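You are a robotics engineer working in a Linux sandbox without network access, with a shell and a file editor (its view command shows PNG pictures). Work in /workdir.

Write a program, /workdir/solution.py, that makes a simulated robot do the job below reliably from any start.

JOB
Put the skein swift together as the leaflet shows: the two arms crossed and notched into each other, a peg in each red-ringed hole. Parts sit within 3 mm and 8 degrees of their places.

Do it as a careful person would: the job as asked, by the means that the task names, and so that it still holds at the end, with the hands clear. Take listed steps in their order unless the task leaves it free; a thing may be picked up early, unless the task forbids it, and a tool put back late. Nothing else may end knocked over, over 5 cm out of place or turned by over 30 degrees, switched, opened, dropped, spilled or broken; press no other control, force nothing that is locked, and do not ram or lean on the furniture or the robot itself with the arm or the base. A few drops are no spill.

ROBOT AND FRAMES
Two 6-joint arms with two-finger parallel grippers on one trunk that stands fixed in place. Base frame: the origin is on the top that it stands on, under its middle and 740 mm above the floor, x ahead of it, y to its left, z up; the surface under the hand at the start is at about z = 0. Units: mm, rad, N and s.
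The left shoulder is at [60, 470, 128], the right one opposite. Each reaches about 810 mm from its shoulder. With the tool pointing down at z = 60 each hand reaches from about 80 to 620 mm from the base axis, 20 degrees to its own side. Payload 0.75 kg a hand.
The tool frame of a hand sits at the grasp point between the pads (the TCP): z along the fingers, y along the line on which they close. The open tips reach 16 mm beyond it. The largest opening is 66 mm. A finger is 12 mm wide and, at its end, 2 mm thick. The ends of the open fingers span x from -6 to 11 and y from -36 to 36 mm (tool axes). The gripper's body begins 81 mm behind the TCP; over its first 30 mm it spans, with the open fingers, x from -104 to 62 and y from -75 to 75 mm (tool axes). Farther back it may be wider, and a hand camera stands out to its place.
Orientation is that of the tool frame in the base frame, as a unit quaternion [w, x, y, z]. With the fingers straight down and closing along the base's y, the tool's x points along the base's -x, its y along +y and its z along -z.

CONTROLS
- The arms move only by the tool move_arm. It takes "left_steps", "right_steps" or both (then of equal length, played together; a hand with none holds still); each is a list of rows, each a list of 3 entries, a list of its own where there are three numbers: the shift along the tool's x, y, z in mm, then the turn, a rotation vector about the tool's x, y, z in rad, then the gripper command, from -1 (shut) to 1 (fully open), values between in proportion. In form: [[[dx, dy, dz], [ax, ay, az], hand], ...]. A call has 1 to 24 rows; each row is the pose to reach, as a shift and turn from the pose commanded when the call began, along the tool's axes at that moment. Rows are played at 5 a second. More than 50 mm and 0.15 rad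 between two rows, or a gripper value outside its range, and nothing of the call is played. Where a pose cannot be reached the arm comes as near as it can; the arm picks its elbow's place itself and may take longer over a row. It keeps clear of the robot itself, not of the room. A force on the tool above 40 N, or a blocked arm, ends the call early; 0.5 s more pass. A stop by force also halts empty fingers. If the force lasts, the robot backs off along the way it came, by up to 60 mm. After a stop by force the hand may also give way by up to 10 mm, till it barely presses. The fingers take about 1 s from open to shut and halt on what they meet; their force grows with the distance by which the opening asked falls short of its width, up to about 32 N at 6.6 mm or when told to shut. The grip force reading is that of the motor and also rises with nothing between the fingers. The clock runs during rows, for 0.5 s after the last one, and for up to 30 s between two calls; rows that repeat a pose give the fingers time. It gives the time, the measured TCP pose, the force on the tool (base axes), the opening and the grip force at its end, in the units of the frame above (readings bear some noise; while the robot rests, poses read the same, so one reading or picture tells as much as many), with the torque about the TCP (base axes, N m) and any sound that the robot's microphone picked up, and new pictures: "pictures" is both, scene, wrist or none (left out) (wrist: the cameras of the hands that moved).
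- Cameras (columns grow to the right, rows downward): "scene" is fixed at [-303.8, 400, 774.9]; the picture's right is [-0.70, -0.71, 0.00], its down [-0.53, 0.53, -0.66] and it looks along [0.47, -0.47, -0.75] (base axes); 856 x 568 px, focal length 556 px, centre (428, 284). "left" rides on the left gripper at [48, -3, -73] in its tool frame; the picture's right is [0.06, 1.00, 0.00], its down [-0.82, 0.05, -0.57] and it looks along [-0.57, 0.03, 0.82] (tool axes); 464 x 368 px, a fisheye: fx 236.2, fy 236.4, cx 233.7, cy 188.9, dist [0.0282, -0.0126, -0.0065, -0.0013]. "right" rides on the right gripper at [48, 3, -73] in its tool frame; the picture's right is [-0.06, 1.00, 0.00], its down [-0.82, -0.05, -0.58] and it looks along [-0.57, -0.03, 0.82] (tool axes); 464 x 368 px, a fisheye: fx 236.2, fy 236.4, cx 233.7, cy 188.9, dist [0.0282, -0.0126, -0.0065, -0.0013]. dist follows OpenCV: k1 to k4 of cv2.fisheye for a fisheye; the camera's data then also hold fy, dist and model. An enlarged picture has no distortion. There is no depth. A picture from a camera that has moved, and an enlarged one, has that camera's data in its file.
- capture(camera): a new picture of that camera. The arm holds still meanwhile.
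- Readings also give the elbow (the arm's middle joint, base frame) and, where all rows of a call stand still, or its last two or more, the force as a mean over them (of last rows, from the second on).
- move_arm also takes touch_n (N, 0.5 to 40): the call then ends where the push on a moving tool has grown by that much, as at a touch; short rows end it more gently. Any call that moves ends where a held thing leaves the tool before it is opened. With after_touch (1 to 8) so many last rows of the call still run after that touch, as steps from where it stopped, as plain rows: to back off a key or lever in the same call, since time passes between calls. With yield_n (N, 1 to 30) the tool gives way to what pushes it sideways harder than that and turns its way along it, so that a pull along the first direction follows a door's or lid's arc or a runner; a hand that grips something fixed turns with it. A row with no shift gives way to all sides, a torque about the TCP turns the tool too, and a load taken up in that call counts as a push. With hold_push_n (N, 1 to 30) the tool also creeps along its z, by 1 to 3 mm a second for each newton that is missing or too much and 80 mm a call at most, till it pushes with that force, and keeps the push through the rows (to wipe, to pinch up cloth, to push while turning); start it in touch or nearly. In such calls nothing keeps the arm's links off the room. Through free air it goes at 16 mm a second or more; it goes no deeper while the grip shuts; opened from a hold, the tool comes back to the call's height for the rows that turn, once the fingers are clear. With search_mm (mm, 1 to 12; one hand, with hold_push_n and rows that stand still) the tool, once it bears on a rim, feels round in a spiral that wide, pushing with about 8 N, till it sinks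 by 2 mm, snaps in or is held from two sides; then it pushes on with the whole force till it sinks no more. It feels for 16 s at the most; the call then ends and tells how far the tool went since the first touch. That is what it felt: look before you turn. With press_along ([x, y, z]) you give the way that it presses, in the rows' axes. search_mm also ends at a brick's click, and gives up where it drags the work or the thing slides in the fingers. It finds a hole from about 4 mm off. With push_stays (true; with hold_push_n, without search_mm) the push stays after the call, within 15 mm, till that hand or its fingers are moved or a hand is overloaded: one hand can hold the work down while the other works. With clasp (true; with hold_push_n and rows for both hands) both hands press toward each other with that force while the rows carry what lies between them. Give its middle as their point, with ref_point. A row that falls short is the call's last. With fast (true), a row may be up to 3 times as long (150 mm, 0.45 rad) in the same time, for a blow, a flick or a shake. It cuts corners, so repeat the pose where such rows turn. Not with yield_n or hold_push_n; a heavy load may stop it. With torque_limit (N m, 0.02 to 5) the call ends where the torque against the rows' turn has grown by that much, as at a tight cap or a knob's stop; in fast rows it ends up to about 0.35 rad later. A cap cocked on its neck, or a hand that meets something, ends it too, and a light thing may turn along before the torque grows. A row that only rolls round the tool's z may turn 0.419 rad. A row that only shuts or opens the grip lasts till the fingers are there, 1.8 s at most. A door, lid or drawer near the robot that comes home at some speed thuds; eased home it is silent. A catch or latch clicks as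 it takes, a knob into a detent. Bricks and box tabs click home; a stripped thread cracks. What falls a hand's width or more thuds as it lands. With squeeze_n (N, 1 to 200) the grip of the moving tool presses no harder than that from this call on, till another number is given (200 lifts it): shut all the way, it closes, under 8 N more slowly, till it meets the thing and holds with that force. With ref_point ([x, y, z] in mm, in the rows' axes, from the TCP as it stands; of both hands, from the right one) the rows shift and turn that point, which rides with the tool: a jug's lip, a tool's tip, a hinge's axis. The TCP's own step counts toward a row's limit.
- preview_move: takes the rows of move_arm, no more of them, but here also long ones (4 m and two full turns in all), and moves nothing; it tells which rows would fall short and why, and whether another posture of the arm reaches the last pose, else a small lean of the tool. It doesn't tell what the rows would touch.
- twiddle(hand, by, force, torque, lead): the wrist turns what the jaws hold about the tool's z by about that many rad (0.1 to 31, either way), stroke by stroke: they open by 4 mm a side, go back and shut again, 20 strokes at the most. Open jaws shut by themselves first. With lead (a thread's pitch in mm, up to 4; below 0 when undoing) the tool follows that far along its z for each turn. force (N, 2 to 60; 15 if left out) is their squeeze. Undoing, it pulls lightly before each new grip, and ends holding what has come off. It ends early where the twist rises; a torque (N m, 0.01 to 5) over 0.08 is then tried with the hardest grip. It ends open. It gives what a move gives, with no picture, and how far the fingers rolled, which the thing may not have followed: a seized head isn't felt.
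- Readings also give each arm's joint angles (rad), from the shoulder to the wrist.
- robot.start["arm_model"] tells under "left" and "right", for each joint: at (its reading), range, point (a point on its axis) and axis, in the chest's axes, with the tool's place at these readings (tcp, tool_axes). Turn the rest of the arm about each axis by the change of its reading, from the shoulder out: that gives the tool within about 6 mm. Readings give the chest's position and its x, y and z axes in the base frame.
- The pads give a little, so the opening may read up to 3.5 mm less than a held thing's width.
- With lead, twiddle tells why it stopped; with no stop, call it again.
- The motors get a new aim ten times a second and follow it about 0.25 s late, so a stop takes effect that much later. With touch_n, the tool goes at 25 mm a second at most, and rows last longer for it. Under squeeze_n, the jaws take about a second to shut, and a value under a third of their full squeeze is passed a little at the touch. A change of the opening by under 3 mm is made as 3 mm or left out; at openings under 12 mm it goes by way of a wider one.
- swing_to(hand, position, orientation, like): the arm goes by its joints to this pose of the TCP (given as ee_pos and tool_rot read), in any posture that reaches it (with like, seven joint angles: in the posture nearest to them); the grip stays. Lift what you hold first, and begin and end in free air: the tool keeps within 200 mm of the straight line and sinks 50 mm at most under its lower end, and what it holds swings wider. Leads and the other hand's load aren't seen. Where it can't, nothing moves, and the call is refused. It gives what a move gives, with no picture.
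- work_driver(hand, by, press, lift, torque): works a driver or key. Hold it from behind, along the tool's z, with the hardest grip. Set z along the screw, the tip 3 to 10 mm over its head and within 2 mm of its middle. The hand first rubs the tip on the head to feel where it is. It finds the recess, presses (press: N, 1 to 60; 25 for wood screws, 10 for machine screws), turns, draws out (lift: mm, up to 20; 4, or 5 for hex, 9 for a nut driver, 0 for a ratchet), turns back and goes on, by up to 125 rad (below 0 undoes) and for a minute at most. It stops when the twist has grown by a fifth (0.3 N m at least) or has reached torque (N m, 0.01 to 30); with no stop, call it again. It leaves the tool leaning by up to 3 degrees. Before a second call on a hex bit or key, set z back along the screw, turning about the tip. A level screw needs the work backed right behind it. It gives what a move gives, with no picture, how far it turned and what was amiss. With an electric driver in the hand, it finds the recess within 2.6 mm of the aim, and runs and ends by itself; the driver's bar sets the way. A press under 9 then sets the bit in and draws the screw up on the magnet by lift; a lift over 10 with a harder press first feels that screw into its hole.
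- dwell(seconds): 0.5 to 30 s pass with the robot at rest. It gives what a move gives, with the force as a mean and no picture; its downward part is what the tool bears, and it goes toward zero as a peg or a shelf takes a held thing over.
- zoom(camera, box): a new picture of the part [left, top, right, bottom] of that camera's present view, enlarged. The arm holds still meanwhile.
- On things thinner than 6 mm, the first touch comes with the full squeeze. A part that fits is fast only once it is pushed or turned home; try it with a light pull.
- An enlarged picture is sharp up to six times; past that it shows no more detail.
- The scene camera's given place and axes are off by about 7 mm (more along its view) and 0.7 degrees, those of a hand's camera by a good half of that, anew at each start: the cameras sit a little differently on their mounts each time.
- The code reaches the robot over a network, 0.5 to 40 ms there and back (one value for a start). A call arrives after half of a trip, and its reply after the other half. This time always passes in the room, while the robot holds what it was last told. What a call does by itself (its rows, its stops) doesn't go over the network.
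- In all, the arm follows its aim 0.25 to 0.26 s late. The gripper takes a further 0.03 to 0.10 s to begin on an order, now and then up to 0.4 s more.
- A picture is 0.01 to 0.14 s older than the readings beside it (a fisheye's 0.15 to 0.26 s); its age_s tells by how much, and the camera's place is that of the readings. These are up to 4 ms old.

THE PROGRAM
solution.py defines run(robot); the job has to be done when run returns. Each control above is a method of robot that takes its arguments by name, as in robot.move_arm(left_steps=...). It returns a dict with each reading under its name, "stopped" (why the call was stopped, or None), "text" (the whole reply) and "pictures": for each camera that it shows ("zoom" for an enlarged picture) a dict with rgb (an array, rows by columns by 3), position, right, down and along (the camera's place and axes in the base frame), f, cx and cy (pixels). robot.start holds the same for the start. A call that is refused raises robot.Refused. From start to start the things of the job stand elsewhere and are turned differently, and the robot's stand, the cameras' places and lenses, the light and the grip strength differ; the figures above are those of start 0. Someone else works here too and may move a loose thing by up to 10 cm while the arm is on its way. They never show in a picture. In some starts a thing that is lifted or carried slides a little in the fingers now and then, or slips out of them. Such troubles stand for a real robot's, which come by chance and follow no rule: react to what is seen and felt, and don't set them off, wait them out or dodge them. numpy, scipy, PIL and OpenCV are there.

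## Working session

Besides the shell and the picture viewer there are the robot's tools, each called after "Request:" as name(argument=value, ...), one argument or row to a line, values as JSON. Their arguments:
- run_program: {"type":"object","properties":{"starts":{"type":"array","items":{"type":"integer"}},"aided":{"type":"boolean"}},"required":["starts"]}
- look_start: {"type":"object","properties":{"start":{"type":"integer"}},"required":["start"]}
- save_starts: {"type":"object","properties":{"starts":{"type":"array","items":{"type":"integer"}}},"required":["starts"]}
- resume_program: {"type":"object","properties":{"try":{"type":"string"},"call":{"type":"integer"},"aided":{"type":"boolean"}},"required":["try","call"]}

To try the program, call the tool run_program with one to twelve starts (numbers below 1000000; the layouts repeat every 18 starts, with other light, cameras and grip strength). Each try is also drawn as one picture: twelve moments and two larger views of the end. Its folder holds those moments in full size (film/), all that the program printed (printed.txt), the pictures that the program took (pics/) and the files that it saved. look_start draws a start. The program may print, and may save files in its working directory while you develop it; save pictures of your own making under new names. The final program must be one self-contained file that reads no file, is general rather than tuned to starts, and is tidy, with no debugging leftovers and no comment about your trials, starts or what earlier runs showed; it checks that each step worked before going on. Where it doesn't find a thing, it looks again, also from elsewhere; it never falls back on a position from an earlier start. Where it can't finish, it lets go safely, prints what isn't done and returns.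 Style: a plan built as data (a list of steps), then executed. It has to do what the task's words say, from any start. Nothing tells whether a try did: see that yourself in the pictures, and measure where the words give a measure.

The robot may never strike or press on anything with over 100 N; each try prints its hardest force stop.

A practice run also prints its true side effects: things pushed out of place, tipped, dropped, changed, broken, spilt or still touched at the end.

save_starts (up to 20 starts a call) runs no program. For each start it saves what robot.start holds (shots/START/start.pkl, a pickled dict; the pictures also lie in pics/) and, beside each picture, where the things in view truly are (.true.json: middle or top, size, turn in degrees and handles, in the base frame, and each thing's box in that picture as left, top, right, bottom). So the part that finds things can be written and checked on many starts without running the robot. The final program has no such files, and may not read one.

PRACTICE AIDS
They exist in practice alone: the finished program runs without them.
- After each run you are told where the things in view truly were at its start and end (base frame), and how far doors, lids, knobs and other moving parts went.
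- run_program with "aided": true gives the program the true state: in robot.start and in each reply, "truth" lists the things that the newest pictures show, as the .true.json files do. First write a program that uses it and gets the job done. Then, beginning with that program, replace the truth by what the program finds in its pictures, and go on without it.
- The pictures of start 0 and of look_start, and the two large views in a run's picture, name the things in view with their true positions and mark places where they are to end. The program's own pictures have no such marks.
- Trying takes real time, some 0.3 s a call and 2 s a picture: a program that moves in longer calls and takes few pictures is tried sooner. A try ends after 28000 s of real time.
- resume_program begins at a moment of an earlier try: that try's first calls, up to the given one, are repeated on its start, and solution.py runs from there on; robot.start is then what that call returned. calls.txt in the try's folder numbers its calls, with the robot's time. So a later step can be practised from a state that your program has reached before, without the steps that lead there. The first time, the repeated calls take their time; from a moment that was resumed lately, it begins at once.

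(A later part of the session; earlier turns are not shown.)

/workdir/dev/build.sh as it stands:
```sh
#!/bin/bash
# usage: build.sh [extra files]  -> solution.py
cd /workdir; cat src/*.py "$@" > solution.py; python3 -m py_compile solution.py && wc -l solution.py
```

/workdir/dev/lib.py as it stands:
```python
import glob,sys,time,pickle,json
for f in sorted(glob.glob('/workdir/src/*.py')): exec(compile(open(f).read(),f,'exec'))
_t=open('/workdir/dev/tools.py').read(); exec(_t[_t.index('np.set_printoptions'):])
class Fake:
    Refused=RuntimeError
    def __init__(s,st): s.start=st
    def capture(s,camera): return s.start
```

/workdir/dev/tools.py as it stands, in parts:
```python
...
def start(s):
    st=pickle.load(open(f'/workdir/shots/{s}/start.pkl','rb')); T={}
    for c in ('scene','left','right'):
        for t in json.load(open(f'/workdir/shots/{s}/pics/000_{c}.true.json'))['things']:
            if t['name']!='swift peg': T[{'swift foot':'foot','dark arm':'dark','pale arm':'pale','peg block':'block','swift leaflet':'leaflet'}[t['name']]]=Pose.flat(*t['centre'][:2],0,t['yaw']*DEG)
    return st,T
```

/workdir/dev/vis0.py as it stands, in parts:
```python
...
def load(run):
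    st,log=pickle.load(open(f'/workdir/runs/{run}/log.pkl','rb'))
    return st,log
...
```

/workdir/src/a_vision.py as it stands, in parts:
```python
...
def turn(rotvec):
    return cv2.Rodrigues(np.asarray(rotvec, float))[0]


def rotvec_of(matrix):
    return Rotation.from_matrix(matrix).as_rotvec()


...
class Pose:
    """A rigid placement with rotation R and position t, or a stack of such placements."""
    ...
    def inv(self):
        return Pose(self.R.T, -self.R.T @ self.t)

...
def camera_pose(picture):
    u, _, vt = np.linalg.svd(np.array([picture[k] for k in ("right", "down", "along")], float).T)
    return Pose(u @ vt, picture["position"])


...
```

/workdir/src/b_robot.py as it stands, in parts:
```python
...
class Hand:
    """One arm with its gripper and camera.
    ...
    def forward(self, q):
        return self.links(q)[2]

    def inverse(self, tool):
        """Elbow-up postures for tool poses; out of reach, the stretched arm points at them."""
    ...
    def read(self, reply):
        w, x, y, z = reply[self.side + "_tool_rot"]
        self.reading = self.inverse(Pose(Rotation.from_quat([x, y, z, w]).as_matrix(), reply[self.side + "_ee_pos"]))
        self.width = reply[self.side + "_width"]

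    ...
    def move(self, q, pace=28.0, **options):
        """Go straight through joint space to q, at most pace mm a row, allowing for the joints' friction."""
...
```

Request:
run_program(
  starts=[2,3,5,8,13,16],
)

```text
start 2: the program ran to its end; ended at 42 s after 23 calls; force stops 0; side effects: none; picture: runs/009_start2/film.png
truly, at the start (base frame, mm): swift foot middle [77.0, 156.0, 38.0], turned 90.0 degrees; dark arm middle [122.0, -100.0, 10.0], turned -171.0 degrees; pale arm middle [53.0, -248.0, 10.0], turned 166.0 degrees; swift peg middle [234.0, 326.0, 54.0], turned 112.0 degrees; swift peg middle [169.0, 300.0, 54.0], turned 112.0 degrees; swift peg middle [212.0, 382.0, 54.0], turned 112.0 degrees; swift peg middle [147.0, 356.0, 54.0], turned 112.0 degrees; peg block middle [190.0, 341.0, 12.0], turned 112.0 degrees
truly, at the end (base frame, mm): swift foot middle [77.0, 156.0, 38.0], turned 90.0 degrees; dark arm middle [122.0, -100.0, 10.0], turned -171.0 degrees; pale arm middle [53.0, -248.0, 10.0], turned 166.0 degrees; swift peg middle [234.0, 326.0, 54.0], turned 112.0 degrees; swift peg middle [169.0, 300.0, 54.0], turned 112.0 degrees; swift peg middle [212.0, 382.0, 54.0], turned 112.0 degrees; swift peg middle [147.0, 356.0, 54.0], turned 112.0 degrees; peg block middle [190.0, 341.0, 12.0], turned 112.0 degrees
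left up err [-2.   4.5 -4.3  0.2  2.1 -1.7] sag [ 0.  -4.5  0.   0.   0.   0. ] tcp [312.4 363.  350.3]
left park err [  9.8  -6.4   6.6 -12.9  -2.6   4.2] sag [-9.8  1.9 -6.6 12.9  2.6 -4.2] tcp [335.1 470.3 356.8]
right up err [ -2.7 -11.4   1.7   3.2  -1.5   1. ] sag [ 0.  11.4  0.   0.   0.   0. ] tcp [ 315.9 -471.4  357.3]
right park err [-1.  11.1  4.4  4.3 -3.8 -1.1] sag [ 0.   0.3 -4.4 -4.3  3.8  0. ] tcp [ 339.5 -469.6  352.5]
left look err [-17.1  16.8 -12.7  24.3   2.3 -15.6] sag [  7.4 -14.9   6.1 -11.5   0.2  11.4] tcp [178.2 215.  355.5]
True [-1.2  2.2  1.7]
left look err [ -5.  -13.4  10.4  -0.1  -3.2   2.1] sag [ 12.4  -1.4  -4.4 -11.3   3.5   9.3] tcp [174.2 221.5 357.7]
  pic-read [-1.2  0.7 -0.4  2.   0.7  0.3]
left look err [ 13.5   7.  -13.3 -13.2   8.9   7.8] sag [-1.1 -8.5  8.9  1.9 -5.4  9.3] tcp [364.9 259.6 353. ]
  pic-read [-1.7  2.7 -5.1  4.1  2.2  0.8]
left look err [ -8.7   4.1  18.9  19.8 -12.3   3.8] sag [  7.6 -12.6 -10.  -17.9   6.9   5.5] tcp [ 92.6  99.4 345.5]
  pic-read [-0.8 -2.   3.6  1.9 -2.8  1.1]
left park err [  8.4 -12.5 -10.7 -28.9  12.8  -0.6] sag [-0.8 -0.1  0.7 11.  -5.9  6.1] tcp [331.9 467.1 363.2]
right look err [ 13.4   4.7 -11.5 -22.7   4.9  15.1] sag [-13.4  -4.4   7.1  18.3  -1.  -15.1] tcp [ 177.5 -218.6  358.6]
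True [ 0.6 -0.1  4.2]
right look err [ 5.3  1.6  9.9  4.6 -3.8 -7.1] sag [-18.7  -4.4  -2.8  13.8   2.7  -8. ] tcp [ 174.9 -218.1  353.7]
  pic-read [ 0.5  0.2 -0.1 -3.1  0.4  0.1]
right look err [-14.9   1.4  -3.3  -1.7   2.3  -1.5] sag [-3.8 -5.8  0.5 13.8  0.5 -6.6] tcp [ 366.2 -262.7  352.4]
  pic-read [-0.4  0.9 -2.3 -0.8  0.8 -0.8]
right look err [11.4  2.1 12.2 -2.3 -4.5  3.7] sag [-15.2  -5.8 -11.8  13.8   4.9 -10.3] tcp [  88.4 -100.8  348. ]
  pic-read [-0.2  1.7 -2.  -0.2  1.9  0.6]
right park err [-19.2  -3.2 -16.   19.2  11.1 -14.6] sag [ 4.1 -2.6  4.2 -5.4 -6.1  4.3] tcp [ 334.8 -472.   362. ]

start 3: the program ran to its end; ended at 43 s after 23 calls; force stops 0; side effects: none; picture: runs/009_start3/film.png
truly, at the start (base frame, mm): swift foot middle [182.0, -39.0, 38.0], turned -77.0 degrees; dark arm middle [251.0, 135.0, 10.0], turned -23.0 degrees; pale arm middle [145.0, 289.0, 10.0], turned -12.0 degrees; swift peg middle [70.0, -261.0, 54.0], turned -62.0 degrees; swift peg middle [132.0, -228.0, 54.0], turned -62.0 degrees; swift peg middle [98.0, -314.0, 54.0], turned -62.0 degrees; swift peg middle [160.0, -281.0, 54.0], turned -62.0 degrees; swift leaflet middle [465.0, -185.0, 133.0], turned -95.0 degrees; peg block middle [115.0, -271.0, 12.0], turned -62.0 degrees
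truly, at the end (base frame, mm): swift foot middle [182.0, -39.0, 38.0], turned -77.0 degrees; dark arm middle [251.0, 135.0, 10.0], turned -23.0 degrees; pale arm middle [145.0, 289.0, 10.0], turned -12.0 degrees; swift peg middle [70.0, -261.0, 54.0], turned -62.0 degrees; swift peg middle [132.0, -228.0, 54.0], turned -62.0 degrees; swift peg middle [98.0, -314.0, 54.0], turned -62.0 degrees; swift peg middle [160.0, -281.0, 54.0], turned -62.0 degrees; swift leaflet middle [465.0, -185.0, 133.0], turned -95.0 degrees
left up err [ 8.5 -6.  -0.5 -1.6 -1.1  6.5] sag [0. 6. 0. 0. 0. 0.] tcp [337.  471.5 352.2]
left park err [ 0.8  9.6 -0.3  2.2  0.3 -2.3] sag [-0.8 -3.6  0.3  0.  -0.3  2.3] tcp [339.  470.4 354.2]
right up err [ 5.8 -9.9 -1.  -5.3  3.8  6.3] sag [0.  9.9 0.  0.  0.  0. ] tcp [ 262.7 -314.   357.4]
right park err [-8.4 10.8  7.1 14.9  3.8 -6. ] sag [  8.4  -0.9  -7.1 -14.9  -3.8   6. ] tcp [ 338.  -469.9  352. ]
left look err [-13.3  -4.2  -2.4  11.4   2.4   0.5] sag [12.5  0.6  0.3  0.  -0.3  2.3] tcp [175.1 219.5 358.6]
True [-2.2  1.8  4.8]
left look err [-1.8  7.8  7.5 16.9 -4.8  2.6] sag [14.3 -7.2 -7.2  0.   4.4  2.3] tcp [180.3 218.2 352.6]
  pic-read [-0.1  1.  -1.2 -0.6  1.5 -0.3]
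left look err [ 6.  -8.2  4.5 10.9  4.6 -3.2] sag [  8.3   1.  -11.7 -10.9  -0.2   5.5] tcp [363.  262.8 353.9]
  pic-read [-0.1 -0.8  1.4  0.3 -0.1 -0.4]
left look err [ -4.3  21.5 -19.9   3.6  -1.7   6.8] sag [ 12.6 -20.6   8.2 -14.5   1.5  -1.3] tcp [ 92.   94.9 349.3]
  pic-read [-0.1 -0.1  1.1 -1.5 -0.5 -2.3]
left park err [ 21.7 -26.3  14.6 -19.4   3.5   1.1] sag [-9.1  5.7 -6.4  4.9 -2.  -1.3] tcp [329.  472.2 360.2]
right look err [ 15.4  -0.8 -15.1 -26.8  -2.7  15.3] sag [-7.  -0.1  8.  12.  -1.1 -9.3] tcp [ 178.2 -218.3  361. ]
True [ 3.7  4.1 -1.7]
right look err [ 0.8 -0.7  4.4  7.6  4.7 -3. ] sag [-7.8 -0.1  3.6  4.3 -5.8 -6.2] tcp [ 175.1 -220.1  355.9]
  pic-read [-1.2 -0.  -0.9  0.5 -2.6 -0.4]
right look err [ -9.1  12.5 -10.1   4.    0.7  -2. ] sag [  1.4 -12.6  13.8   0.4  -5.8  -6.2] tcp [ 367.4 -258.4  350.1]
  pic-read [-0.9  0.7 -1.7  0.5 -1.1 -1.1]
right look err [  9.    0.8   8.1 -13.3  -3.6   2. ] sag [ -7.6 -13.5   5.7  13.6  -5.8  -8.3] tcp [  91.5 -101.3  349.6]
  pic-read [-0.6  1.4 -3.3 -0.1 -0.4 -2.2]
right park err [-14.1 -14.5   9.9  26.2  -3.6  -2.7] sag [  6.5   1.1  -4.2 -12.6  -5.8  -8.3] tcp [ 333.5 -469.4  358.2]

start 5: the program ran to its end; ended at 44 s after 23 calls; force stops 0; side effects: none; picture: runs/009_start5/film.png
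truly, at the start (base frame, mm): swift foot middle [166.0, -55.0, 38.0], turned -107.0 degrees; dark arm middle [257.0, 132.0, 10.0], turned -4.0 degrees; pale arm middle [202.0, 267.0, 10.0], turned -11.0 degrees; swift peg middle [49.0, -201.0, 54.0], turned -119.0 degrees; swift peg middle [110.0, -234.0, 54.0], turned -119.0 degrees; swift peg middle [20.0, -253.0, 54.0], turned -119.0 degrees; swift peg middle [82.0, -287.0, 54.0], turned -119.0 degrees; swift leaflet middle [412.0, -163.0, 133.0], turned -103.0 degrees; peg block middle [65.0, -244.0, 12.0], turned -119.0 degrees
truly, at the end (base frame, mm): swift foot middle [166.0, -55.0, 38.0], turned -107.0 degrees; dark arm middle [257.0, 132.0, 10.0], turned -4.0 degrees; pale arm middle [202.0, 267.0, 10.0], turned -11.0 degrees; swift peg middle [49.0, -201.0, 54.0], turned -119.0 degrees; swift peg middle [110.0, -234.0, 54.0], turned -119.0 degrees; swift peg middle [20.0, -253.0, 54.0], turned -119.0 degrees; swift peg middle [82.0, -287.0, 54.0], turned -119.0 degrees; swift leaflet middle [412.0, -163.0, 133.0], turned -103.0 degrees
left up err [ 2.2 -0.4  9.1 -1.8 -5.1 -2.7] sag [0.  0.4 0.  0.  0.  0. ] tcp [270.5  43.5 350.9]
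left park err [ 24.    1.   15.2 -18.4 -12.2  18.2] sag [-24.   -0.6 -15.2   0.   12.2 -18.2] tcp [337.8 473.2 352.2]
right up err [-2.8 -0.3  1.8  2.2  0.1  0.1] sag [0.  0.3 0.  0.  0.  0. ] tcp [ 346.1 -452.5  352.5]
right park err [-5.3  3.3 -0.5 -2.5  0.7 -2.4] sag [ 5.3 -3.1  0.5  2.5 -0.7  2.4] tcp [ 337.4 -472.1  355.8]
left look err [-21.1 -24.8  -2.3   6.3   3.6 -13.9] sag [ -2.9  24.2 -12.9  -6.3   8.6  -4.3] tcp [169.8 222.9 364. ]
True [-0.9 -2.4 -2.3]
left look err [-6.9 14.   7.  -3.  -4.9 -2.8] sag [  4.1  10.2 -19.9  -3.4  13.5  -1.5] tcp [175.9 214.8 350.8]
  pic-read [ 1.8 -0.4  0.3 -2.2  1.4  0.6]
left look err [ 15.3  15.7 -30.3  -8.9  18.5  14. ] sag [-11.2  -5.4  10.4  -3.4  -5.  -15.5] tcp [366.4 260.1 354.1]
  pic-read [ 0.1 -1.   2.1 -1.1 -0.6 -1.6]
left look err [-22.6 -16.5  35.6   9.6 -22.  -27.4] sag [ 11.4  11.1 -25.3 -12.9  17.   11.9] tcp [ 85.2 102.5 348.4]
  pic-read [ 0.1 -1.   1.5 -1.  -1.6  0.2]
left park err [ 37.   11.  -14.  -37.4  15.9  34.4] sag [-25.5   0.1 -11.3  24.4   1.2 -22.5] tcp [336.8 473.5 357.5]
right look err [ 17.4 -14.3   3.1  -7.7   0.4  14.1] sag [-12.1  11.2   0.5   2.5  -0.7 -11.7] tcp [ 172.4 -221.3  359.7]
True [ 3.7 -3.9  1. ]
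right look err [ 1.6 15.6  2.5 -9.3 -0.1 -5. ] sag [-13.7  -4.4   0.5   2.5  -0.7  -6.7] tcp [ 179.5 -216.9  351.6]
  pic-read [-1.1 -0.3  0.9  2.  -1.3 -0.1]
right look err [-7.4  4.3 -3.4 -6.1  7.1 -0.4] sag [-6.3 -8.6  3.9  2.5 -7.8 -6.3] tcp [ 365.  -261.3  351.2]
  pic-read [-1.4  0.4 -0.8  0.6 -1.2 -2.4]
right look err [ 14.1  -6.   -0.1 -12.7  -2.7  10.2] sag [-20.5  -2.7   4.    2.5  -5.1 -16.4] tcp [  89.3 -102.3  354.1]
  pic-read [-0.3 -0.6  1.2  1.3 -2.2 -0.8]
right park err [-18.1  -7.6  13.5   5.3  -2.3 -21.8] sag [-2.4  4.9 -9.5 -2.8 -5.1  5.4] tcp [ 334.4 -474.2  355.1]

start 8: the program ran to its end; ended at 41 s after 23 calls; force stops 0; side effects: none; picture: runs/009_start8/film.png
truly, at the start (base frame, mm): swift foot middle [136.0, -85.0, 38.0], turned -100.0 degrees; dark arm middle [148.0, 203.0, 10.0], turned -1.0 degrees; pale arm middle [150.0, 275.0, 10.0], turned 7.0 degrees; swift peg middle [65.0, -239.0, 54.0], turned -96.0 degrees; swift peg middle [134.0, -246.0, 54.0], turned -96.0 degrees; swift peg middle [59.0, -299.0, 54.0], turned -96.0 degrees; swift peg middle [128.0, -306.0, 54.0], turned -96.0 degrees; peg block middle [97.0, -272.0, 12.0], turned -96.0 degrees; swift leaflet middle [403.0, -84.0, 133.0], turned -70.0 degrees
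truly, at the end (base frame, mm): swift foot middle [136.0, -85.0, 38.0], turned -100.0 degrees; dark arm middle [148.0, 203.0, 10.0], turned -1.0 degrees; pale arm middle [150.0, 275.0, 10.0], turned 7.0 degrees; swift peg middle [65.0, -239.0, 54.0], turned -96.0 degrees; swift peg middle [134.0, -246.0, 54.0], turned -96.0 degrees; swift peg middle [59.0, -299.0, 54.0], turned -96.0 degrees; swift peg middle [128.0, -306.0, 54.0], turned -96.0 degrees
left up err [-0.7 -4.   8.6  0.1 -4.9 -0.3] sag [0. 4. 0. 0. 0. 0.] tcp [353.8 470.  352. ]
left park err [ 1.4  5.6  3.  -4.5 -3.  -2.5] sag [-1.4 -1.6 -3.   4.5  3.   2.5] tcp [338.4 469.6 354.4]
right up err [  3.9 -10.8  -1.2  -1.9   0.3   0.8] sag [ 0.  10.8  0.   0.   0.   0. ] tcp [ 253.9 -427.1  355.2]
right park err [-4.4 19.3 -1.4  8.6  1.8 -0.7] sag [ 4.4 -8.6  1.4 -8.6 -1.8  0.7] tcp [ 340.9 -469.7  351.8]
left look err [-18.2 -14.7   1.   26.7   6.7   0.8] sag [ 16.8  13.1  -3.  -22.2  -3.7   2.5] tcp [174.8 223.5 360.7]
True [-1.1  0.1 -3.2]
left look err [ 2.7 21.9 -2.9 -7.2 -8.  -9.4] sag [ 14.1  -8.8  -3.  -15.    4.3  11.9] tcp [179.4 212.9 351.3]
  pic-read [-0.6 -0.7 -0.1  1.8 -1.  -0.3]
left look err [ 8.3 -0.2 -4.  -1.7  7.9 18.6] sag [  5.8  -8.6   1.  -15.   -3.6  -6.7] tcp [363.5 260.9 353.2]
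  pic-read [-1.3  0.4 -1.2  2.  -1.  -1.8]
left look err [ -4.8   6.3  16.6   5.8  -4.6 -12.5] sag [ 10.6  -8.6 -15.6 -15.    1.    5.8] tcp [ 91.7 100.3 345.3]
  pic-read [ 0.3  0.6 -2.7 -0.1  0.3  0.6]
left park err [ 11.3 -13.5 -10.1 -17.5   1.4   9.5] sag [-0.7  4.9 -5.5  2.5 -0.3 -3.7] tcp [334.1 470.  363.2]
right look err [ 13.7  -6.7   8.8 -21.1  -5.2   1.9] sag [-9.4 -1.8 -7.4 12.5  3.5  0.7] tcp [ 176.5 -220.3  356.3]
True [ 1.3 -0.2  0.6]
right look err [ 0.8  2.1 -0.6  4.2  1.8  2.8] sag [-10.2  -3.9  -6.8   8.2   1.7   0.7] tcp [ 176.2 -218.7  356.4]
  pic-read [ 0.8  0.3  1.  -1.1 -0.   0.3]
right look err [-7.   2.2 -8.8 -2.2 -1.1 -4.6] sag [-3.1 -6.1  2.1 10.4  1.7  5.3] tcp [ 365.8 -259.6  353.6]
  pic-read [ 1.1  0.5  0.8 -1.4 -1.1  0.6]
right look err [10.3  5.5  4.7 -4.2  9.5 11.7] sag [-13.5  -6.1  -2.7  10.4  -7.9  -6.4] tcp [  89.2 -102.3  348.8]
  pic-read [ 0.8  0.7 -0.6 -0.9  0.6  1.8]
right park err [-21.8 -10.1   3.7  21.4 -13.7 -12.5] sag [  8.3   4.   -6.4 -11.1   5.9   6.1] tcp [ 336.9 -472.2  358.5]

start 13: the program ran to its end; ended at 45 s after 23 calls; force stops 0; side effects: none; picture: runs/009_start13/film.png
truly, at the start (base frame, mm): swift foot middle [413.0, 12.0, 38.0], turned 65.0 degrees; dark arm middle [320.0, -216.0, 10.0], turned 177.0 degrees; pale arm middle [381.0, -354.0, 10.0], turned 161.0 degrees; swift peg middle [474.0, 168.0, 54.0], turned 94.0 degrees; swift peg middle [405.0, 163.0, 54.0], turned 94.0 degrees; swift peg middle [471.0, 227.0, 54.0], turned 94.0 degrees; swift peg middle [401.0, 223.0, 54.0], turned 94.0 degrees; swift leaflet middle [184.0, 86.0, 133.0], turned 91.0 degrees; peg block middle [438.0, 195.0, 12.0], turned 94.0 degrees
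truly, at the end (base frame, mm): swift foot middle [413.0, 12.0, 38.0], turned 65.0 degrees; dark arm middle [320.0, -216.0, 10.0], turned 177.0 degrees; pale arm middle [381.0, -354.0, 10.0], turned 161.0 degrees; swift peg middle [474.0, 168.0, 54.0], turned 94.0 degrees; swift peg middle [405.0, 163.0, 54.0], turned 94.0 degrees; swift peg middle [471.0, 227.0, 54.0], turned 94.0 degrees; swift peg middle [401.0, 223.0, 54.0], turned 94.0 degrees
left up err [ 3.2  0.2 -1.  -1.5  2.1 -0.9] sag [ 0.  -0.2  0.   0.   0.   0. ] tcp [291.7 182.  352.9]
left park err [ 17.3  -6.1  14.9 -16.6  -7.   14.2] sag [-17.3   5.9 -14.9   0.    7.  -14.2] tcp [335.5 471.8 354.5]
right up err [ 3.3 -3.7  2.8 -2.   1.1  4.9] sag [0.  3.7 0.  0.  0.  0. ] tcp [ 282.8 -192.8  356.6]
right park err [-16.7  -7.5  13.2  19.2  -1.9  -6.5] sag [ 16.7   3.7 -13.2 -19.2   1.9   6.5] tcp [ 334.1 -471.2  355.4]
left look err [-18.    8.7 -18.4   3.9  11.2 -18. ] sag [ 0.6 -2.9  3.5 -3.9 -4.2  3.8] tcp [173.5 216.4 359.3]
True [-4.1  0.8 -5.4]
left look err [-11.3  -5.4   7.6   4.4  -7.9  -5. ] sag [11.9  2.6 -4.1 -3.9  3.7  8.8] tcp [174.7 218.5 356.2]
  pic-read [ 2.8 -0.9  0.  -3.  -0.8  3.6]
left look err [ 20.3   9.5 -11.1 -15.   10.1  16.3] sag [-8.4 -7.   7.  11.1 -6.3 -7.5] tcp [366.4 261.4 351.5]
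  pic-read [ 0.7 -1.5  1.1 -0.3 -2.   2.3]
left look err [-20.7 -15.7  10.   23.8  -4.6 -20.1] sag [ 12.3   8.7  -3.  -12.7  -1.7  12.6] tcp [ 88.6 104.5 355.2]
  pic-read [ 2.  -0.3 -1.  -2.1 -0.1  2.5]
left park err [ 31.3   4.5  11.8 -30.8  -1.8  28.2] sag [-19.1   4.2 -14.8  18.1  -1.7 -15.5] tcp [337.1 473.2 352.5]
right look err [ 15.8   3.2  -6.4 -25.2  -2.2   7.7] sag [ 1.   0.5 -6.9  6.   1.9 -1.2] tcp [ 177.5 -217.8  357.6]
True [1.6 2.2 7.2]
right look err [ 7.9 -2.5 -3.5 -1.5  0.8  2.8] sag [-6.9  3.  -6.9  7.5  1.9 -4. ] tcp [ 174.8 -218.9  358.4]
  pic-read [ 0.1 -0.9  0.8 -0.9 -1.  -2.3]
right look err [-12.3   1.7   1.3  15.3  -0.9  -6.3] sag [ 5.4  1.3 -8.1 -7.8  1.9 -4. ] tcp [ 364.2 -259.1  351.1]
  pic-read [-0.6  1.6 -2.6  0.2  1.6 -1.1]
right look err [ 13.2  -7.8   4.1 -26.    5.8   0.3] sag [ -7.9   9.  -12.2  18.2   1.9  -4.3] tcp [  91.5 -104.7  353.9]
  pic-read [-0.2 -0.1  0.7  0.7  0.5 -1.1]
right park err [-28.8   8.9  -9.1  38.8  -3.4 -10. ] sag [ 21.    0.2  -3.  -20.6   5.3  -4.3] tcp [ 339.9 -471.2  356.8]

start 16: the program ran to its end; ended at 45 s after 23 calls; force stops 0; side effects: none; picture: runs/009_start16/film.png
truly, at the start (base frame, mm): swift foot middle [186.0, -46.0, 38.0], turned 61.0 degrees; dark arm middle [87.0, -194.0, 10.0], turned 179.0 degrees; pale arm middle [74.0, -308.0, 10.0], turned -165.0 degrees; swift peg middle [203.0, 209.0, 54.0], turned 73.0 degrees; swift peg middle [136.0, 230.0, 54.0], turned 73.0 degrees; swift peg middle [221.0, 267.0, 54.0], turned 73.0 degrees; swift peg middle [154.0, 287.0, 54.0], turned 73.0 degrees; peg block middle [178.0, 248.0, 12.0], turned 73.0 degrees
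truly, at the end (base frame, mm): swift foot middle [186.0, -46.0, 38.0], turned 61.0 degrees; dark arm middle [87.0, -194.0, 10.0], turned 179.0 degrees; pale arm middle [74.0, -308.0, 10.0], turned -165.0 degrees; swift peg middle [203.0, 209.0, 54.0], turned 73.0 degrees; swift peg middle [136.0, 230.0, 54.0], turned 73.0 degrees; swift peg middle [221.0, 267.0, 54.0], turned 73.0 degrees; swift peg middle [154.0, 287.0, 54.0], turned 73.0 degrees; peg block middle [178.0, 248.0, 12.0], turned 73.0 degrees
left up err [ 0.4 -3.6  6.6 -0.  -5.  -1.5] sag [0.  3.6 0.  0.  0.  0. ] tcp [287.5 198.8 350.2]
left park err [ 16.2   2.7  10.3 -19.   -5.2   8.1] sag [-16.2   0.9 -10.3  19.    5.2  -8.1] tcp [337.6 471.1 353.2]
right up err [-3.6 -9.6 13.1  3.  -1.6 -3. ] sag [0.  9.6 0.  0.  0.  0. ] tcp [ 305.8 -146.2  354.8]
right park err [-25.4  13.9   1.7  13.5   2.3 -21.6] sag [25.4 -4.4 -1.7  0.  -2.3 21.6] tcp [ 339.1 -474.7  352.4]
left look err [-20.6 -11.   -3.8  23.5   4.1 -20.2] sag [ 4.4 11.9 -6.4 -4.5  1.1 12.1] tcp [174.4 221.4 360.8]
True [-4.5  0.3  1.6]
left look err [-1.8 13.9  6.2 -0.1 -7.4  5.3] sag [  6.1  -2.  -12.6  -4.4   8.5   6.8] tcp [178.3 215.3 351.1]
  pic-read [ 1.   0.3 -1.3 -0.8  0.9  0.4]
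left look err [  9.9   5.4 -16.4  -7.    9.   -1.2] sag [-3.8 -7.4  3.7 -4.4 -0.5  8. ] tcp [364.8 259.6 354.3]
  pic-read [-0.   1.7 -3.5 -0.5  2.5  1.2]
left look err [-12.7 -13.7   6.4   9.6  -1.4   1.2] sag [  8.9   6.3  -2.6 -14.    0.9   8. ] tcp [ 89.1 104.5 355.3]
  pic-read [-0.  -0.6  1.1 -0.8 -1.7 -0.5]
left park err [ 17.5   7.4   6.2 -27.9   2.3   5.5] sag [-8.6 -1.1 -8.9 13.9 -1.4  8. ] tcp [337.5 469.9 353.1]
right look err [ 28.  -15.7  -0.7  -4.7 -12.6  27.1] sag [-2.7 11.3 -1.7  4.7 10.3 -5.6] tcp [ 170.1 -217.4  361.1]
True [ 0.6 -2.  10. ]
right look err [ 0.5  9.3 -1.3  3.1  5.2 -5.2] sag [-3.2  2.  -1.7  1.6  5.1 -0.3] tcp [ 176.7 -217.9  354.5]
  pic-read [ 0.1 -1.2  1.8  1.2 -1.9  0.3]
right look err [ -6.9   9.4 -10.6   4.7   6.2   5.1] sag [ 3.6 -7.4  8.9  1.6  5.1 -5.4] tcp [ 365.1 -258.4  351.3]
  pic-read [ 1.1 -0.8  2.  -1.  -2.6 -0. ]
right look err [  8.5 -18.5  38.4 -11.8 -13.2  -7.7] sag [ -4.8  11.1 -29.6  13.4  18.4   2.3] tcp [  90.8 -105.5  348.5]
  pic-read [ 0.5  0.9 -2.4  0.4  0.4  1. ]
right park err [-23.7  11.9 -18.6  34.6  14.7  -6.3] sag [ 18.9  -0.8 -11.  -21.2   3.6   2.3] tcp [ 337.8 -470.5  358.5]
```

```bash
cd /workdir && ls runs/009_start5 runs/009_start5/pics | head -40; head -c 1500 runs/009_start5/calls.txt; cat dev/m3.py
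```

```text
runs/009_start5:
calls.txt
film
film.png
pics
printed.txt
solution.py
views.pkl

runs/009_start5/pics:
000_left.json
000_left.png
000_right.json
000_right.png
000_scene.json
000_scene.png
006_scene.json
006_scene.png
008_left.json
008_left.png
011_left.json
011_left.png
013_left.json
013_left.png
016_left.json
016_left.png
020_right.json
020_right.png
023_right.json
023_right.png
025_right.json
025_right.png
028_right.json
028_right.png
1 2.3 s move_arm
2 7.5 s move_arm
3 9.0 s move_arm
4 10.5 s move_arm
5 10.5 s capture
6 14.0 s move_arm
7 14.1 s capture
8 15.7 s move_arm
9 15.7 s capture
10 18.4 s move_arm
11 18.4 s capture
12 22.0 s move_arm
13 22.0 s capture
14 27.1 s move_arm
15 30.6 s move_arm
16 30.6 s capture
17 32.3 s move_arm
18 32.3 s capture
19 35.0 s move_arm
20 35.0 s capture
21 38.6 s move_arm
22 38.6 s capture
23 43.7 s move_arm
import pickle,numpy as np
np.set_printoptions(precision=1,suppress=True,linewidth=220)
D=pickle.load(open('/workdir/runs/007_start0/D.pkl','rb'))
for j in (0,1,4):
    d=[x for x in D if x[0]==j]; q1=d[0][2]
    print('joint',j,'cmd ',np.array([(x[2]-q1)[j]*1000 for x in d]).astype(int))
    for i in range(6): print('   q',i,np.round(np.array([(x[4]-q1)[i]*1000 for x in d])).astype(int))
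    print('   Fz',np.array([x[5][2] for x in d]))
```

```bash
cd /workdir && cat > dev/hook.py <<'E'

import pickle, time as _time
np.set_printoptions(precision=1,suppress=True,linewidth=170)
class Spy:
    def __init__(s,r): s.r=r; s.start=r.start; s.Refused=r.Refused; s.log=[]
    def __getattr__(s,n):
        def f(**k):
            r=getattr(s.r,n)(**k); s.log.append((n,k,{a:b for a,b in r.items() if a not in ('pictures','arm_model')})); return r
        return f
E
cat > dev/e6.py <<'E'
def run(robot):
    robot=Spy(robot); H=[Hand(robot,s) for s in ('left','right')]; rng=np.random.default_rng(0)
    for h in H:
        q=h.q.copy()
        while h.forward(q).t[2]<350: q[1]-=0.02
        h.move(q); h.move(np.array([0,-.15,1.3,0,2.05,0]))
    h=H[1]; q0=np.array([0.3,0.1,1.2,0,1.6,0])
    for i in range(60):
        q=q0+rng.uniform(-1,1,6)*[.6,.15,.15,.3,.3,1.2]
        if i%3: q=h.q+rng.uniform(-1,1,6)*(0.06 if i%3==1 else 0.015)
        h.move(q,pace=28 if i<30 else 14)
        if i%6==0: robot.dwell(seconds=1.0)
    pickle.dump((robot.start,robot.log),open('log.pkl','wb'))
E
dev/build.sh dev/hook.py dev/e6.py
```

```text
619 solution.py
```

Request:
run_program(
  starts=[5],
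)

```text
start 5: the program ran to its end; ended at 168 s after 77 calls; force stops 0; side effects: none; picture: runs/010_start5/film.png
truly, at the start (base frame, mm): swift foot middle [166.0, -55.0, 38.0], turned -107.0 degrees; dark arm middle [257.0, 132.0, 10.0], turned -4.0 degrees; pale arm middle [202.0, 267.0, 10.0], turned -11.0 degrees; swift peg middle [49.0, -201.0, 54.0], turned -119.0 degrees; swift peg middle [110.0, -234.0, 54.0], turned -119.0 degrees; swift peg middle [20.0, -253.0, 54.0], turned -119.0 degrees; swift peg middle [82.0, -287.0, 54.0], turned -119.0 degrees; swift leaflet middle [412.0, -163.0, 133.0], turned -103.0 degrees; peg block middle [65.0, -244.0, 12.0], turned -119.0 degrees
truly, at the end (base frame, mm): swift foot middle [166.0, -55.0, 38.0], turned -107.0 degrees; dark arm middle [257.0, 132.0, 10.0], turned -4.0 degrees; pale arm middle [202.0, 267.0, 10.0], turned -11.0 degrees; swift peg middle [49.0, -201.0, 54.0], turned -119.0 degrees; swift peg middle [110.0, -234.0, 54.0], turned -119.0 degrees; swift peg middle [20.0, -253.0, 54.0], turned -119.0 degrees; swift peg middle [82.0, -287.0, 54.0], turned -119.0 degrees; swift leaflet middle [456.0, -189.0, 133.0], turned -91.0 degrees
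```

```bash
cd /workdir && python3 - <<'E'
exec(open('/workdir/dev/lib.py').read())
np.set_printoptions(precision=1)
st,log=pickle.load(open('runs/010_start5/log.pkl','rb'))
h=Hand(Fake(st),'right')
def meas(r): h.read(r); return h.forward(h.reading),h.reading.copy()
for name in ('cmd/cmd','cmd/meas axes','meas/meas'):
    M,qm=meas(st); A=M; out=[]
    for n,k,r in log:
        if 'right_steps' in k:
            d,rv,_=k['right_steps'][-1]; d=np.array(d); rv=np.array(rv); q0=h.inverse(A)
            if name=='cmd/cmd': A=A@Pose(turn(rv),d)
            elif name=='meas/meas': A=M@Pose(turn(rv),d)
            else: A=Pose(turn(M.R@rv)@A.R,A.t+M.R@d)
            M,qm=meas(r); qa=h.inverse(A); out.append(np.r_[(qa-qm)*1e3,(qa-q0)*1e3])
        elif 'right_ee_pos' in r:
            M,q2=meas(r)
            if name=='cmd/cmd' and n=='dwell': print('   dwell',(q2-qm)*1e3)
    out=np.array(out); print(name,'rms',np.sqrt((out[:,:6]**2).mean(0)),'mean',out[:,:6].mean(0),'corr',(out[:,:6]*np.sign(out[:,6:])).mean(0))
    if name=='cmd/cmd': print(out[:24].round().astype(int))
E
```

```text
   dwell [0. 0. 0. 0. 0. 0.]
   dwell [0. 0. 0. 0. 0. 0.]
   dwell [0. 0. 0. 0. 0. 0.]
   dwell [0. 0. 0. 0. 0. 0.]
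   dwell [-0.2  1.  -0.2  0.3  1.2  1.8]
   dwell [ 1.9  1.4 -5.2 -1.7  2.4 -0.2]
   dwell [-0.7  0.1 -0.1  0.3 -0.1 -0.7]
   dwell [-0.6  0.1 -0.1  0.1 -0.1 -0.6]
   dwell [0. 0. 0. 0. 0. 0.]
   dwell [ 0.2 -0.3  0.3 -0.  -0.1  0.2]
cmd/cmd rms [ 5.2 11.9  7.1  8.2  5.4  4.8] mean [-3.5 -5.7 -0.6  5.5 -2.2 -2.1] corr [0.1 8.9 4.8 2.5 3.3 2.5]
[[    2   -10    -2    -2     0     1     0  -110     0     0     0     0]
 [    0     8    -6    -2     2    -2   -65    87   -90    -5   164   -65]
 [   -8    -1    -2     5    -4    -3   472   179  -237  -288  -273  1000]
 [    0   -14    -2    -1     5    -5    43   -76    42   -39    52     5]
 [   -7   -15     5     8     0    -2     3    -3    15    22     6     5]
 [   -7     7   -11    18    -2   -10     3   114   -31   449  -231 -1474]
 [   -4   -16   -13    13    -1    -3    11   -39   -13    47   -33    23]
 [   -6   -22     3     9   -12    -2   -10   -10    -1     9    -8   -21]
 [   -4   -15     7     1   -11     4  -341   -36    27  -148   -88   887]
 [   -1     9    -1     1     3     4    -7    75     0    -9    22    59]
 [   -2     4     8     4   -11     7    -3     7    14    21   -20     7]
 [   -4     5    -3    14    -1    -2   647   176   -60   161   404   619]
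 [   -2    -1    -3    12    -7     1    36    51   -28     5   -15    52]
 [   -4     0     0    11     2    -9     8     0    27   -21    18   -21]
 [    0   -12     1    -4    -3    -2  -757  -238   293  -158  -440 -1764]
 [    1     6    -9     3     5    -3    42    27   -39   -10    46    23]
 [   -3     4    -7     4    -4     0    -8    12   -14    18   -11    10]
 [    3   -14    -8     1    -1     3  -429   -54  -220    40   -24  1082]
 [    2     8    -4    -5     3     3    -1    77    47   -31   -28    44]
 [    4     5    -4    -3     3     2    17     9     5    22    21     7]
 [   -9    -9   -18    15     6    -2  1012  -121   -44    13   278 -1343]
 [   -6   -15     3    10    -7     0     3   -49    72    -9   -67    41]
 [  -10     1     8    11    -3    -4    -1    23    14   -34     0     7]
 [    3    13   -20    -5     3     4  -840    85   -97    97  -320   502]]
cmd/meas axes rms [12.8 21.  38.5 31.2 44.4 13. ] mean [  8.2  -6.5 -18.6 -22.2  25.3  -5.5] corr [0.2 3.1 6.4 0.1 3.7 3.4]
meas/meas rms [ 5.  13.4 11.1  7.5  6.4  5.4] mean [ 0.2 -0.4  0.1 -0.3  0.1 -0. ] corr [0.1 8.5 6.5 3.  3.3 2.3]
```

View /workdir/runs/010_start5/film.png

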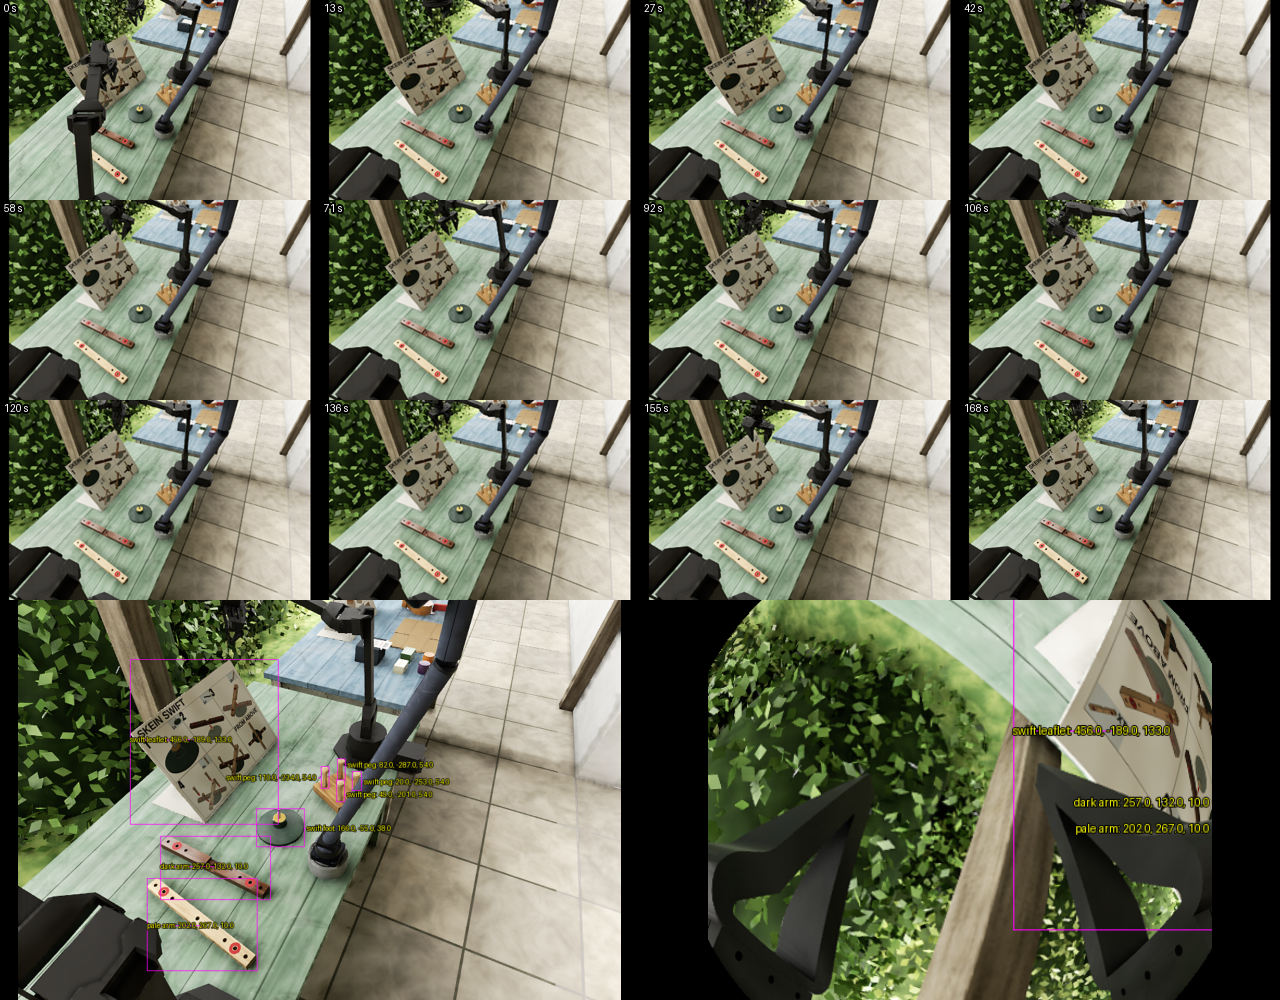

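```bash
cd /workdir && python3 - <<'E'
exec(open('/workdir/dev/lib.py').read())
np.set_printoptions(precision=1)
st,log=pickle.load(open('runs/010_start5/log.pkl','rb'))
h=Hand(Fake(st),'right'); A0=h.forward(h.reading); S=[];Q=[]; A=Pose()
for n,k,r in log:
    if 'right_steps' in k:
        d,rv,_=k['right_steps'][-1]; A=A@Pose(turn(rv),d); h.read(r); S.append(A); Q.append(h.reading)
Q=np.array(Q); S=Pose(np.array([a.R for a in S]),np.array([a.t for a in S]))
def lag(x):
    aims=h.inverse(A0@Pose(turn(x[:3]*1e-3),x[3:6])@S); return aims,(aims-Q)*1e3
def res(x):
    aims,e=lag(x); way=np.sign(np.diff(aims,axis=0)); return (e[1:]-way*x[6:12]-x[12:18]).ravel()
r=least_squares(res,np.zeros(18),loss='soft_l1',f_scale=3); x=r.x
print('E',x[:6],'band',x[6:12],'sag',x[12:]); R=res(x).reshape(-1,6); print('rms',R.std(0))
print('A0 rot',rotvec_of((A0@Pose(turn(x[:3]*1e-3))).R@np.diag([-1,1,-1.]))*1e3)
aims,e=lag(x); d=np.diff(aims,axis=0)*1e3
for j in range(6):
    out=[]
    for lo,hi in ((0,15),(15,30),(30,100),(100,3000)):
        g=(abs(d[:,j])>=lo)&(abs(d[:,j])<hi); v=((e[1:,j]-x[12+j])*np.sign(d[:,j]))[g]; out.append(f'{v.mean():5.1f}±{v.std():.1f}({g.sum()})' if g.any() else '-')
    print(j,*out)
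E
```

```text
E [ -2.2 -11.6 -15.9   2.5   5.7  -3. ] band [1.4 9.6 5.  2.2 2.7 2.6] sag [ 18.  -16.2  -0.7   1.9  -3.4   2. ]
rms [2.1 4.2 4.9 3.  4.1 2.8]
A0 rot [ 2.3  2.4 17.9]
0   1.1±1.2(22)   0.8±1.9(9)   2.7±2.5(16)   0.9±2.3(17)
1   8.4±5.7(21)   8.6±2.1(8)  10.3±2.8(23)   9.3±4.1(12)
2   4.1±4.2(17)   4.4±4.4(15)   5.5±5.8(25)   5.9±3.4(7)
3   1.3±2.1(23)   1.5±3.3(13)   2.6±3.5(14)   3.9±2.9(14)
4   2.4±4.0(22)   3.0±4.1(13)   4.5±3.5(13)   1.4±4.1(16)
5   2.9±2.2(16)   0.5±2.9(12)   2.9±2.5(14)   3.1±2.8(22)
```

```bash
cd /workdir && python3 - <<'E'
exec(open('/workdir/dev/lib.py').read())
np.set_printoptions(precision=2)
def jr(h,r):
    q=np.array(r[h+'_joint angles'])[[0,1,3,4,5,6]]
    return q*np.array([-1,1,1,-1,1,-1]) if h=='left' else q
st,log=pickle.load(open('runs/010_start5/log.pkl','rb'))
h=Hand(Fake(st),'right'); D=[];P=[];J=[]
for n,k,r in log:
    if 'right_ee_pos' in r:
        h.read(r); D.append(h.reading-jr('right',r)); a,b=h.forward(h.reading),h.forward(jr('right',r)); P.append(np.r_[a.t-b.t,rotvec_of(a.R@b.R.T)*1e3]); J.append(jr('right',r))
        if n=='dwell': print('dwell joints',(J[-1]-J[-2])*1e3)
print('pose-vs-joints',np.mean(D,0)*1e3,np.std(D,0)*1e3,np.mean(P,0),np.std(P,0))
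# picture poses vs readings
st,log=load('008_start7'); h=Hand(Fake(st),'right'); A=[];B=[]
for n,t,k,r in log:
    if 'right_ee_pos' in r: last=r
    elif k.get('camera')=='right':
        c=camera_pose(r['pictures']['zoom']); h.read(last)
        for L,q in ((A,h.reading),(B,jr('right',last))):
            m=h.given_mount.inv()@h.forward(q).inv()@c; L.append(np.r_[m.t,rotvec_of(m.R)*1e3])
print('cam vs pose',np.mean(A,0),np.std(A,0)); print('cam vs joints',np.mean(B,0),np.std(B,0))
M=[]
for s in range(18):
    st,T=start(s); h=Hand(Fake(st),'right'); m=h.given_mount; M.append(np.r_[m.t,rotvec_of(m.R)*1e3])
    q=np.array(st['arm_model']['right']['at'])[[0,1,3,4,5,6]]; m=h.forward(q).inv()@h.lens.pose; M[-1]=np.r_[M[-1],m.t,rotvec_of(m.R)*1e3]
print(np.mean(M,0),np.std(M,0),sep='\n')
E
```

```text
dwell joints [0. 0. 0. 0. 0. 0.]
dwell joints [0. 0. 0. 0. 0. 0.]
dwell joints [0. 0. 0. 0. 0. 0.]
dwell joints [0. 0. 0. 0. 0. 0.]
dwell joints [0. 0. 1. 0. 0. 0.]
dwell joints [ 1.  0. -2. -1.  0.  0.]
dwell joints [ 0.  0.  0.  2.  0. -2.]
dwell joints [ 0.  0.  0. -2.  0.  2.]
dwell joints [0. 0. 0. 0. 0. 0.]
dwell joints [0. 0. 0. 0. 0. 0.]
pose-vs-joints [ 0.38 -1.82  1.56 -0.21 -0.43  1.18] [0.86 1.28 1.62 1.01 1.64 1.1 ] [-0.44 -0.04  0.26  0.22 -0.58 -0.8 ] [0.21 0.33 0.32 1.11 1.4  1.17]Traceback (most recent call last):
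  File "<stdin>", line 14, in <module>
NameError: name 'load' is not defined. Did you mean: 'Board'?
```

```bash
cd /workdir && cat >> dev/lib.py <<'E'
def load(run): return pickle.load(open(f'/workdir/runs/{run}/log.pkl','rb'))
def zooms(log): return {t:r['pictures']['zoom'] for n,t,k,r in log if n=='zoom'}
def jr(h,r):
    q=np.array(r[h+'_joint angles'])[[0,1,3,4,5,6]]
    return q*np.array([-1,1,1,-1,1,-1]) if h=='left' else q
E
python3 - <<'E'
exec(open('/workdir/dev/lib.py').read())
np.set_printoptions(precision=2)
for run in ('008_start7','008_start0'):
    st,log=load(run); h=Hand(Fake(st),'right'); A=[];B=[]
    for n,t,k,r in log:
        if 'right_ee_pos' in r: last=r
        elif k.get('camera')=='right':
            c=camera_pose(r['pictures']['zoom']); h.read(last)
            for L,q in ((A,h.reading),(B,jr('right',last))):
                m=h.given_mount.inv()@h.forward(q).inv()@c; L.append(np.r_[m.t,rotvec_of(m.R)*1e3])
    print('cam vs pose',np.mean(A,0),np.std(A,0)); print('cam vs joints',np.mean(B,0),np.std(B,0))
for side in ('left','right'):
  M=[]
  for s in range(18):
    st,T=start(s); h=Hand(Fake(st),side); m=h.given_mount; M.append(np.r_[m.t,rotvec_of(m.R)*1e3])
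    q=np.array(st['arm_model'][side]['at'])[[0,1,3,4,5,6]]*(np.array([-1,1,1,-1,1,-1]) if side=='left' else 1); m=h.forward(q).inv()@h.lens.pose; M[-1]=np.r_[M[-1],m.t,rotvec_of(m.R)*1e3]
  print(np.mean(M,0),np.std(M,0),sep='\n')
E
```

```text
cam vs pose [ 0.21 -0.09 -0.15 -1.14  0.63 -1.64] [0.13 0.19 0.13 0.94 0.78 0.68]
cam vs joints [ 0.29 -0.4  -0.62 -1.31 -0.37 -0.82] [0.26 0.24 0.2  0.88 0.73 0.78]
cam vs pose [ 0.13  0.02 -0.05  1.04  0.08 -1.51] [0.17 0.14 0.14 0.81 1.41 1.04]
cam vs joints [ 0.42 -0.22 -0.47  0.52 -0.57 -0.82] [0.2  0.35 0.15 1.2  0.92 0.93]
[  47.43   -2.01  -73.7  -490.03 -461.52 1458.61   47.64   -1.72  -73.85 -491.12 -462.   1458.35]
[0.14 0.16 0.16 1.25 1.33 1.15 0.26 0.22 0.25 1.02 0.98 0.79]
[  48.39    2.01  -73.68 -469.21 -497.81 1574.48   48.73    1.87  -73.67 -469.85 -498.73 1574.75]
[0.14 0.17 0.15 1.36 1.18 1.08 0.19 0.25 0.17 1.02 0.96 0.77]
```

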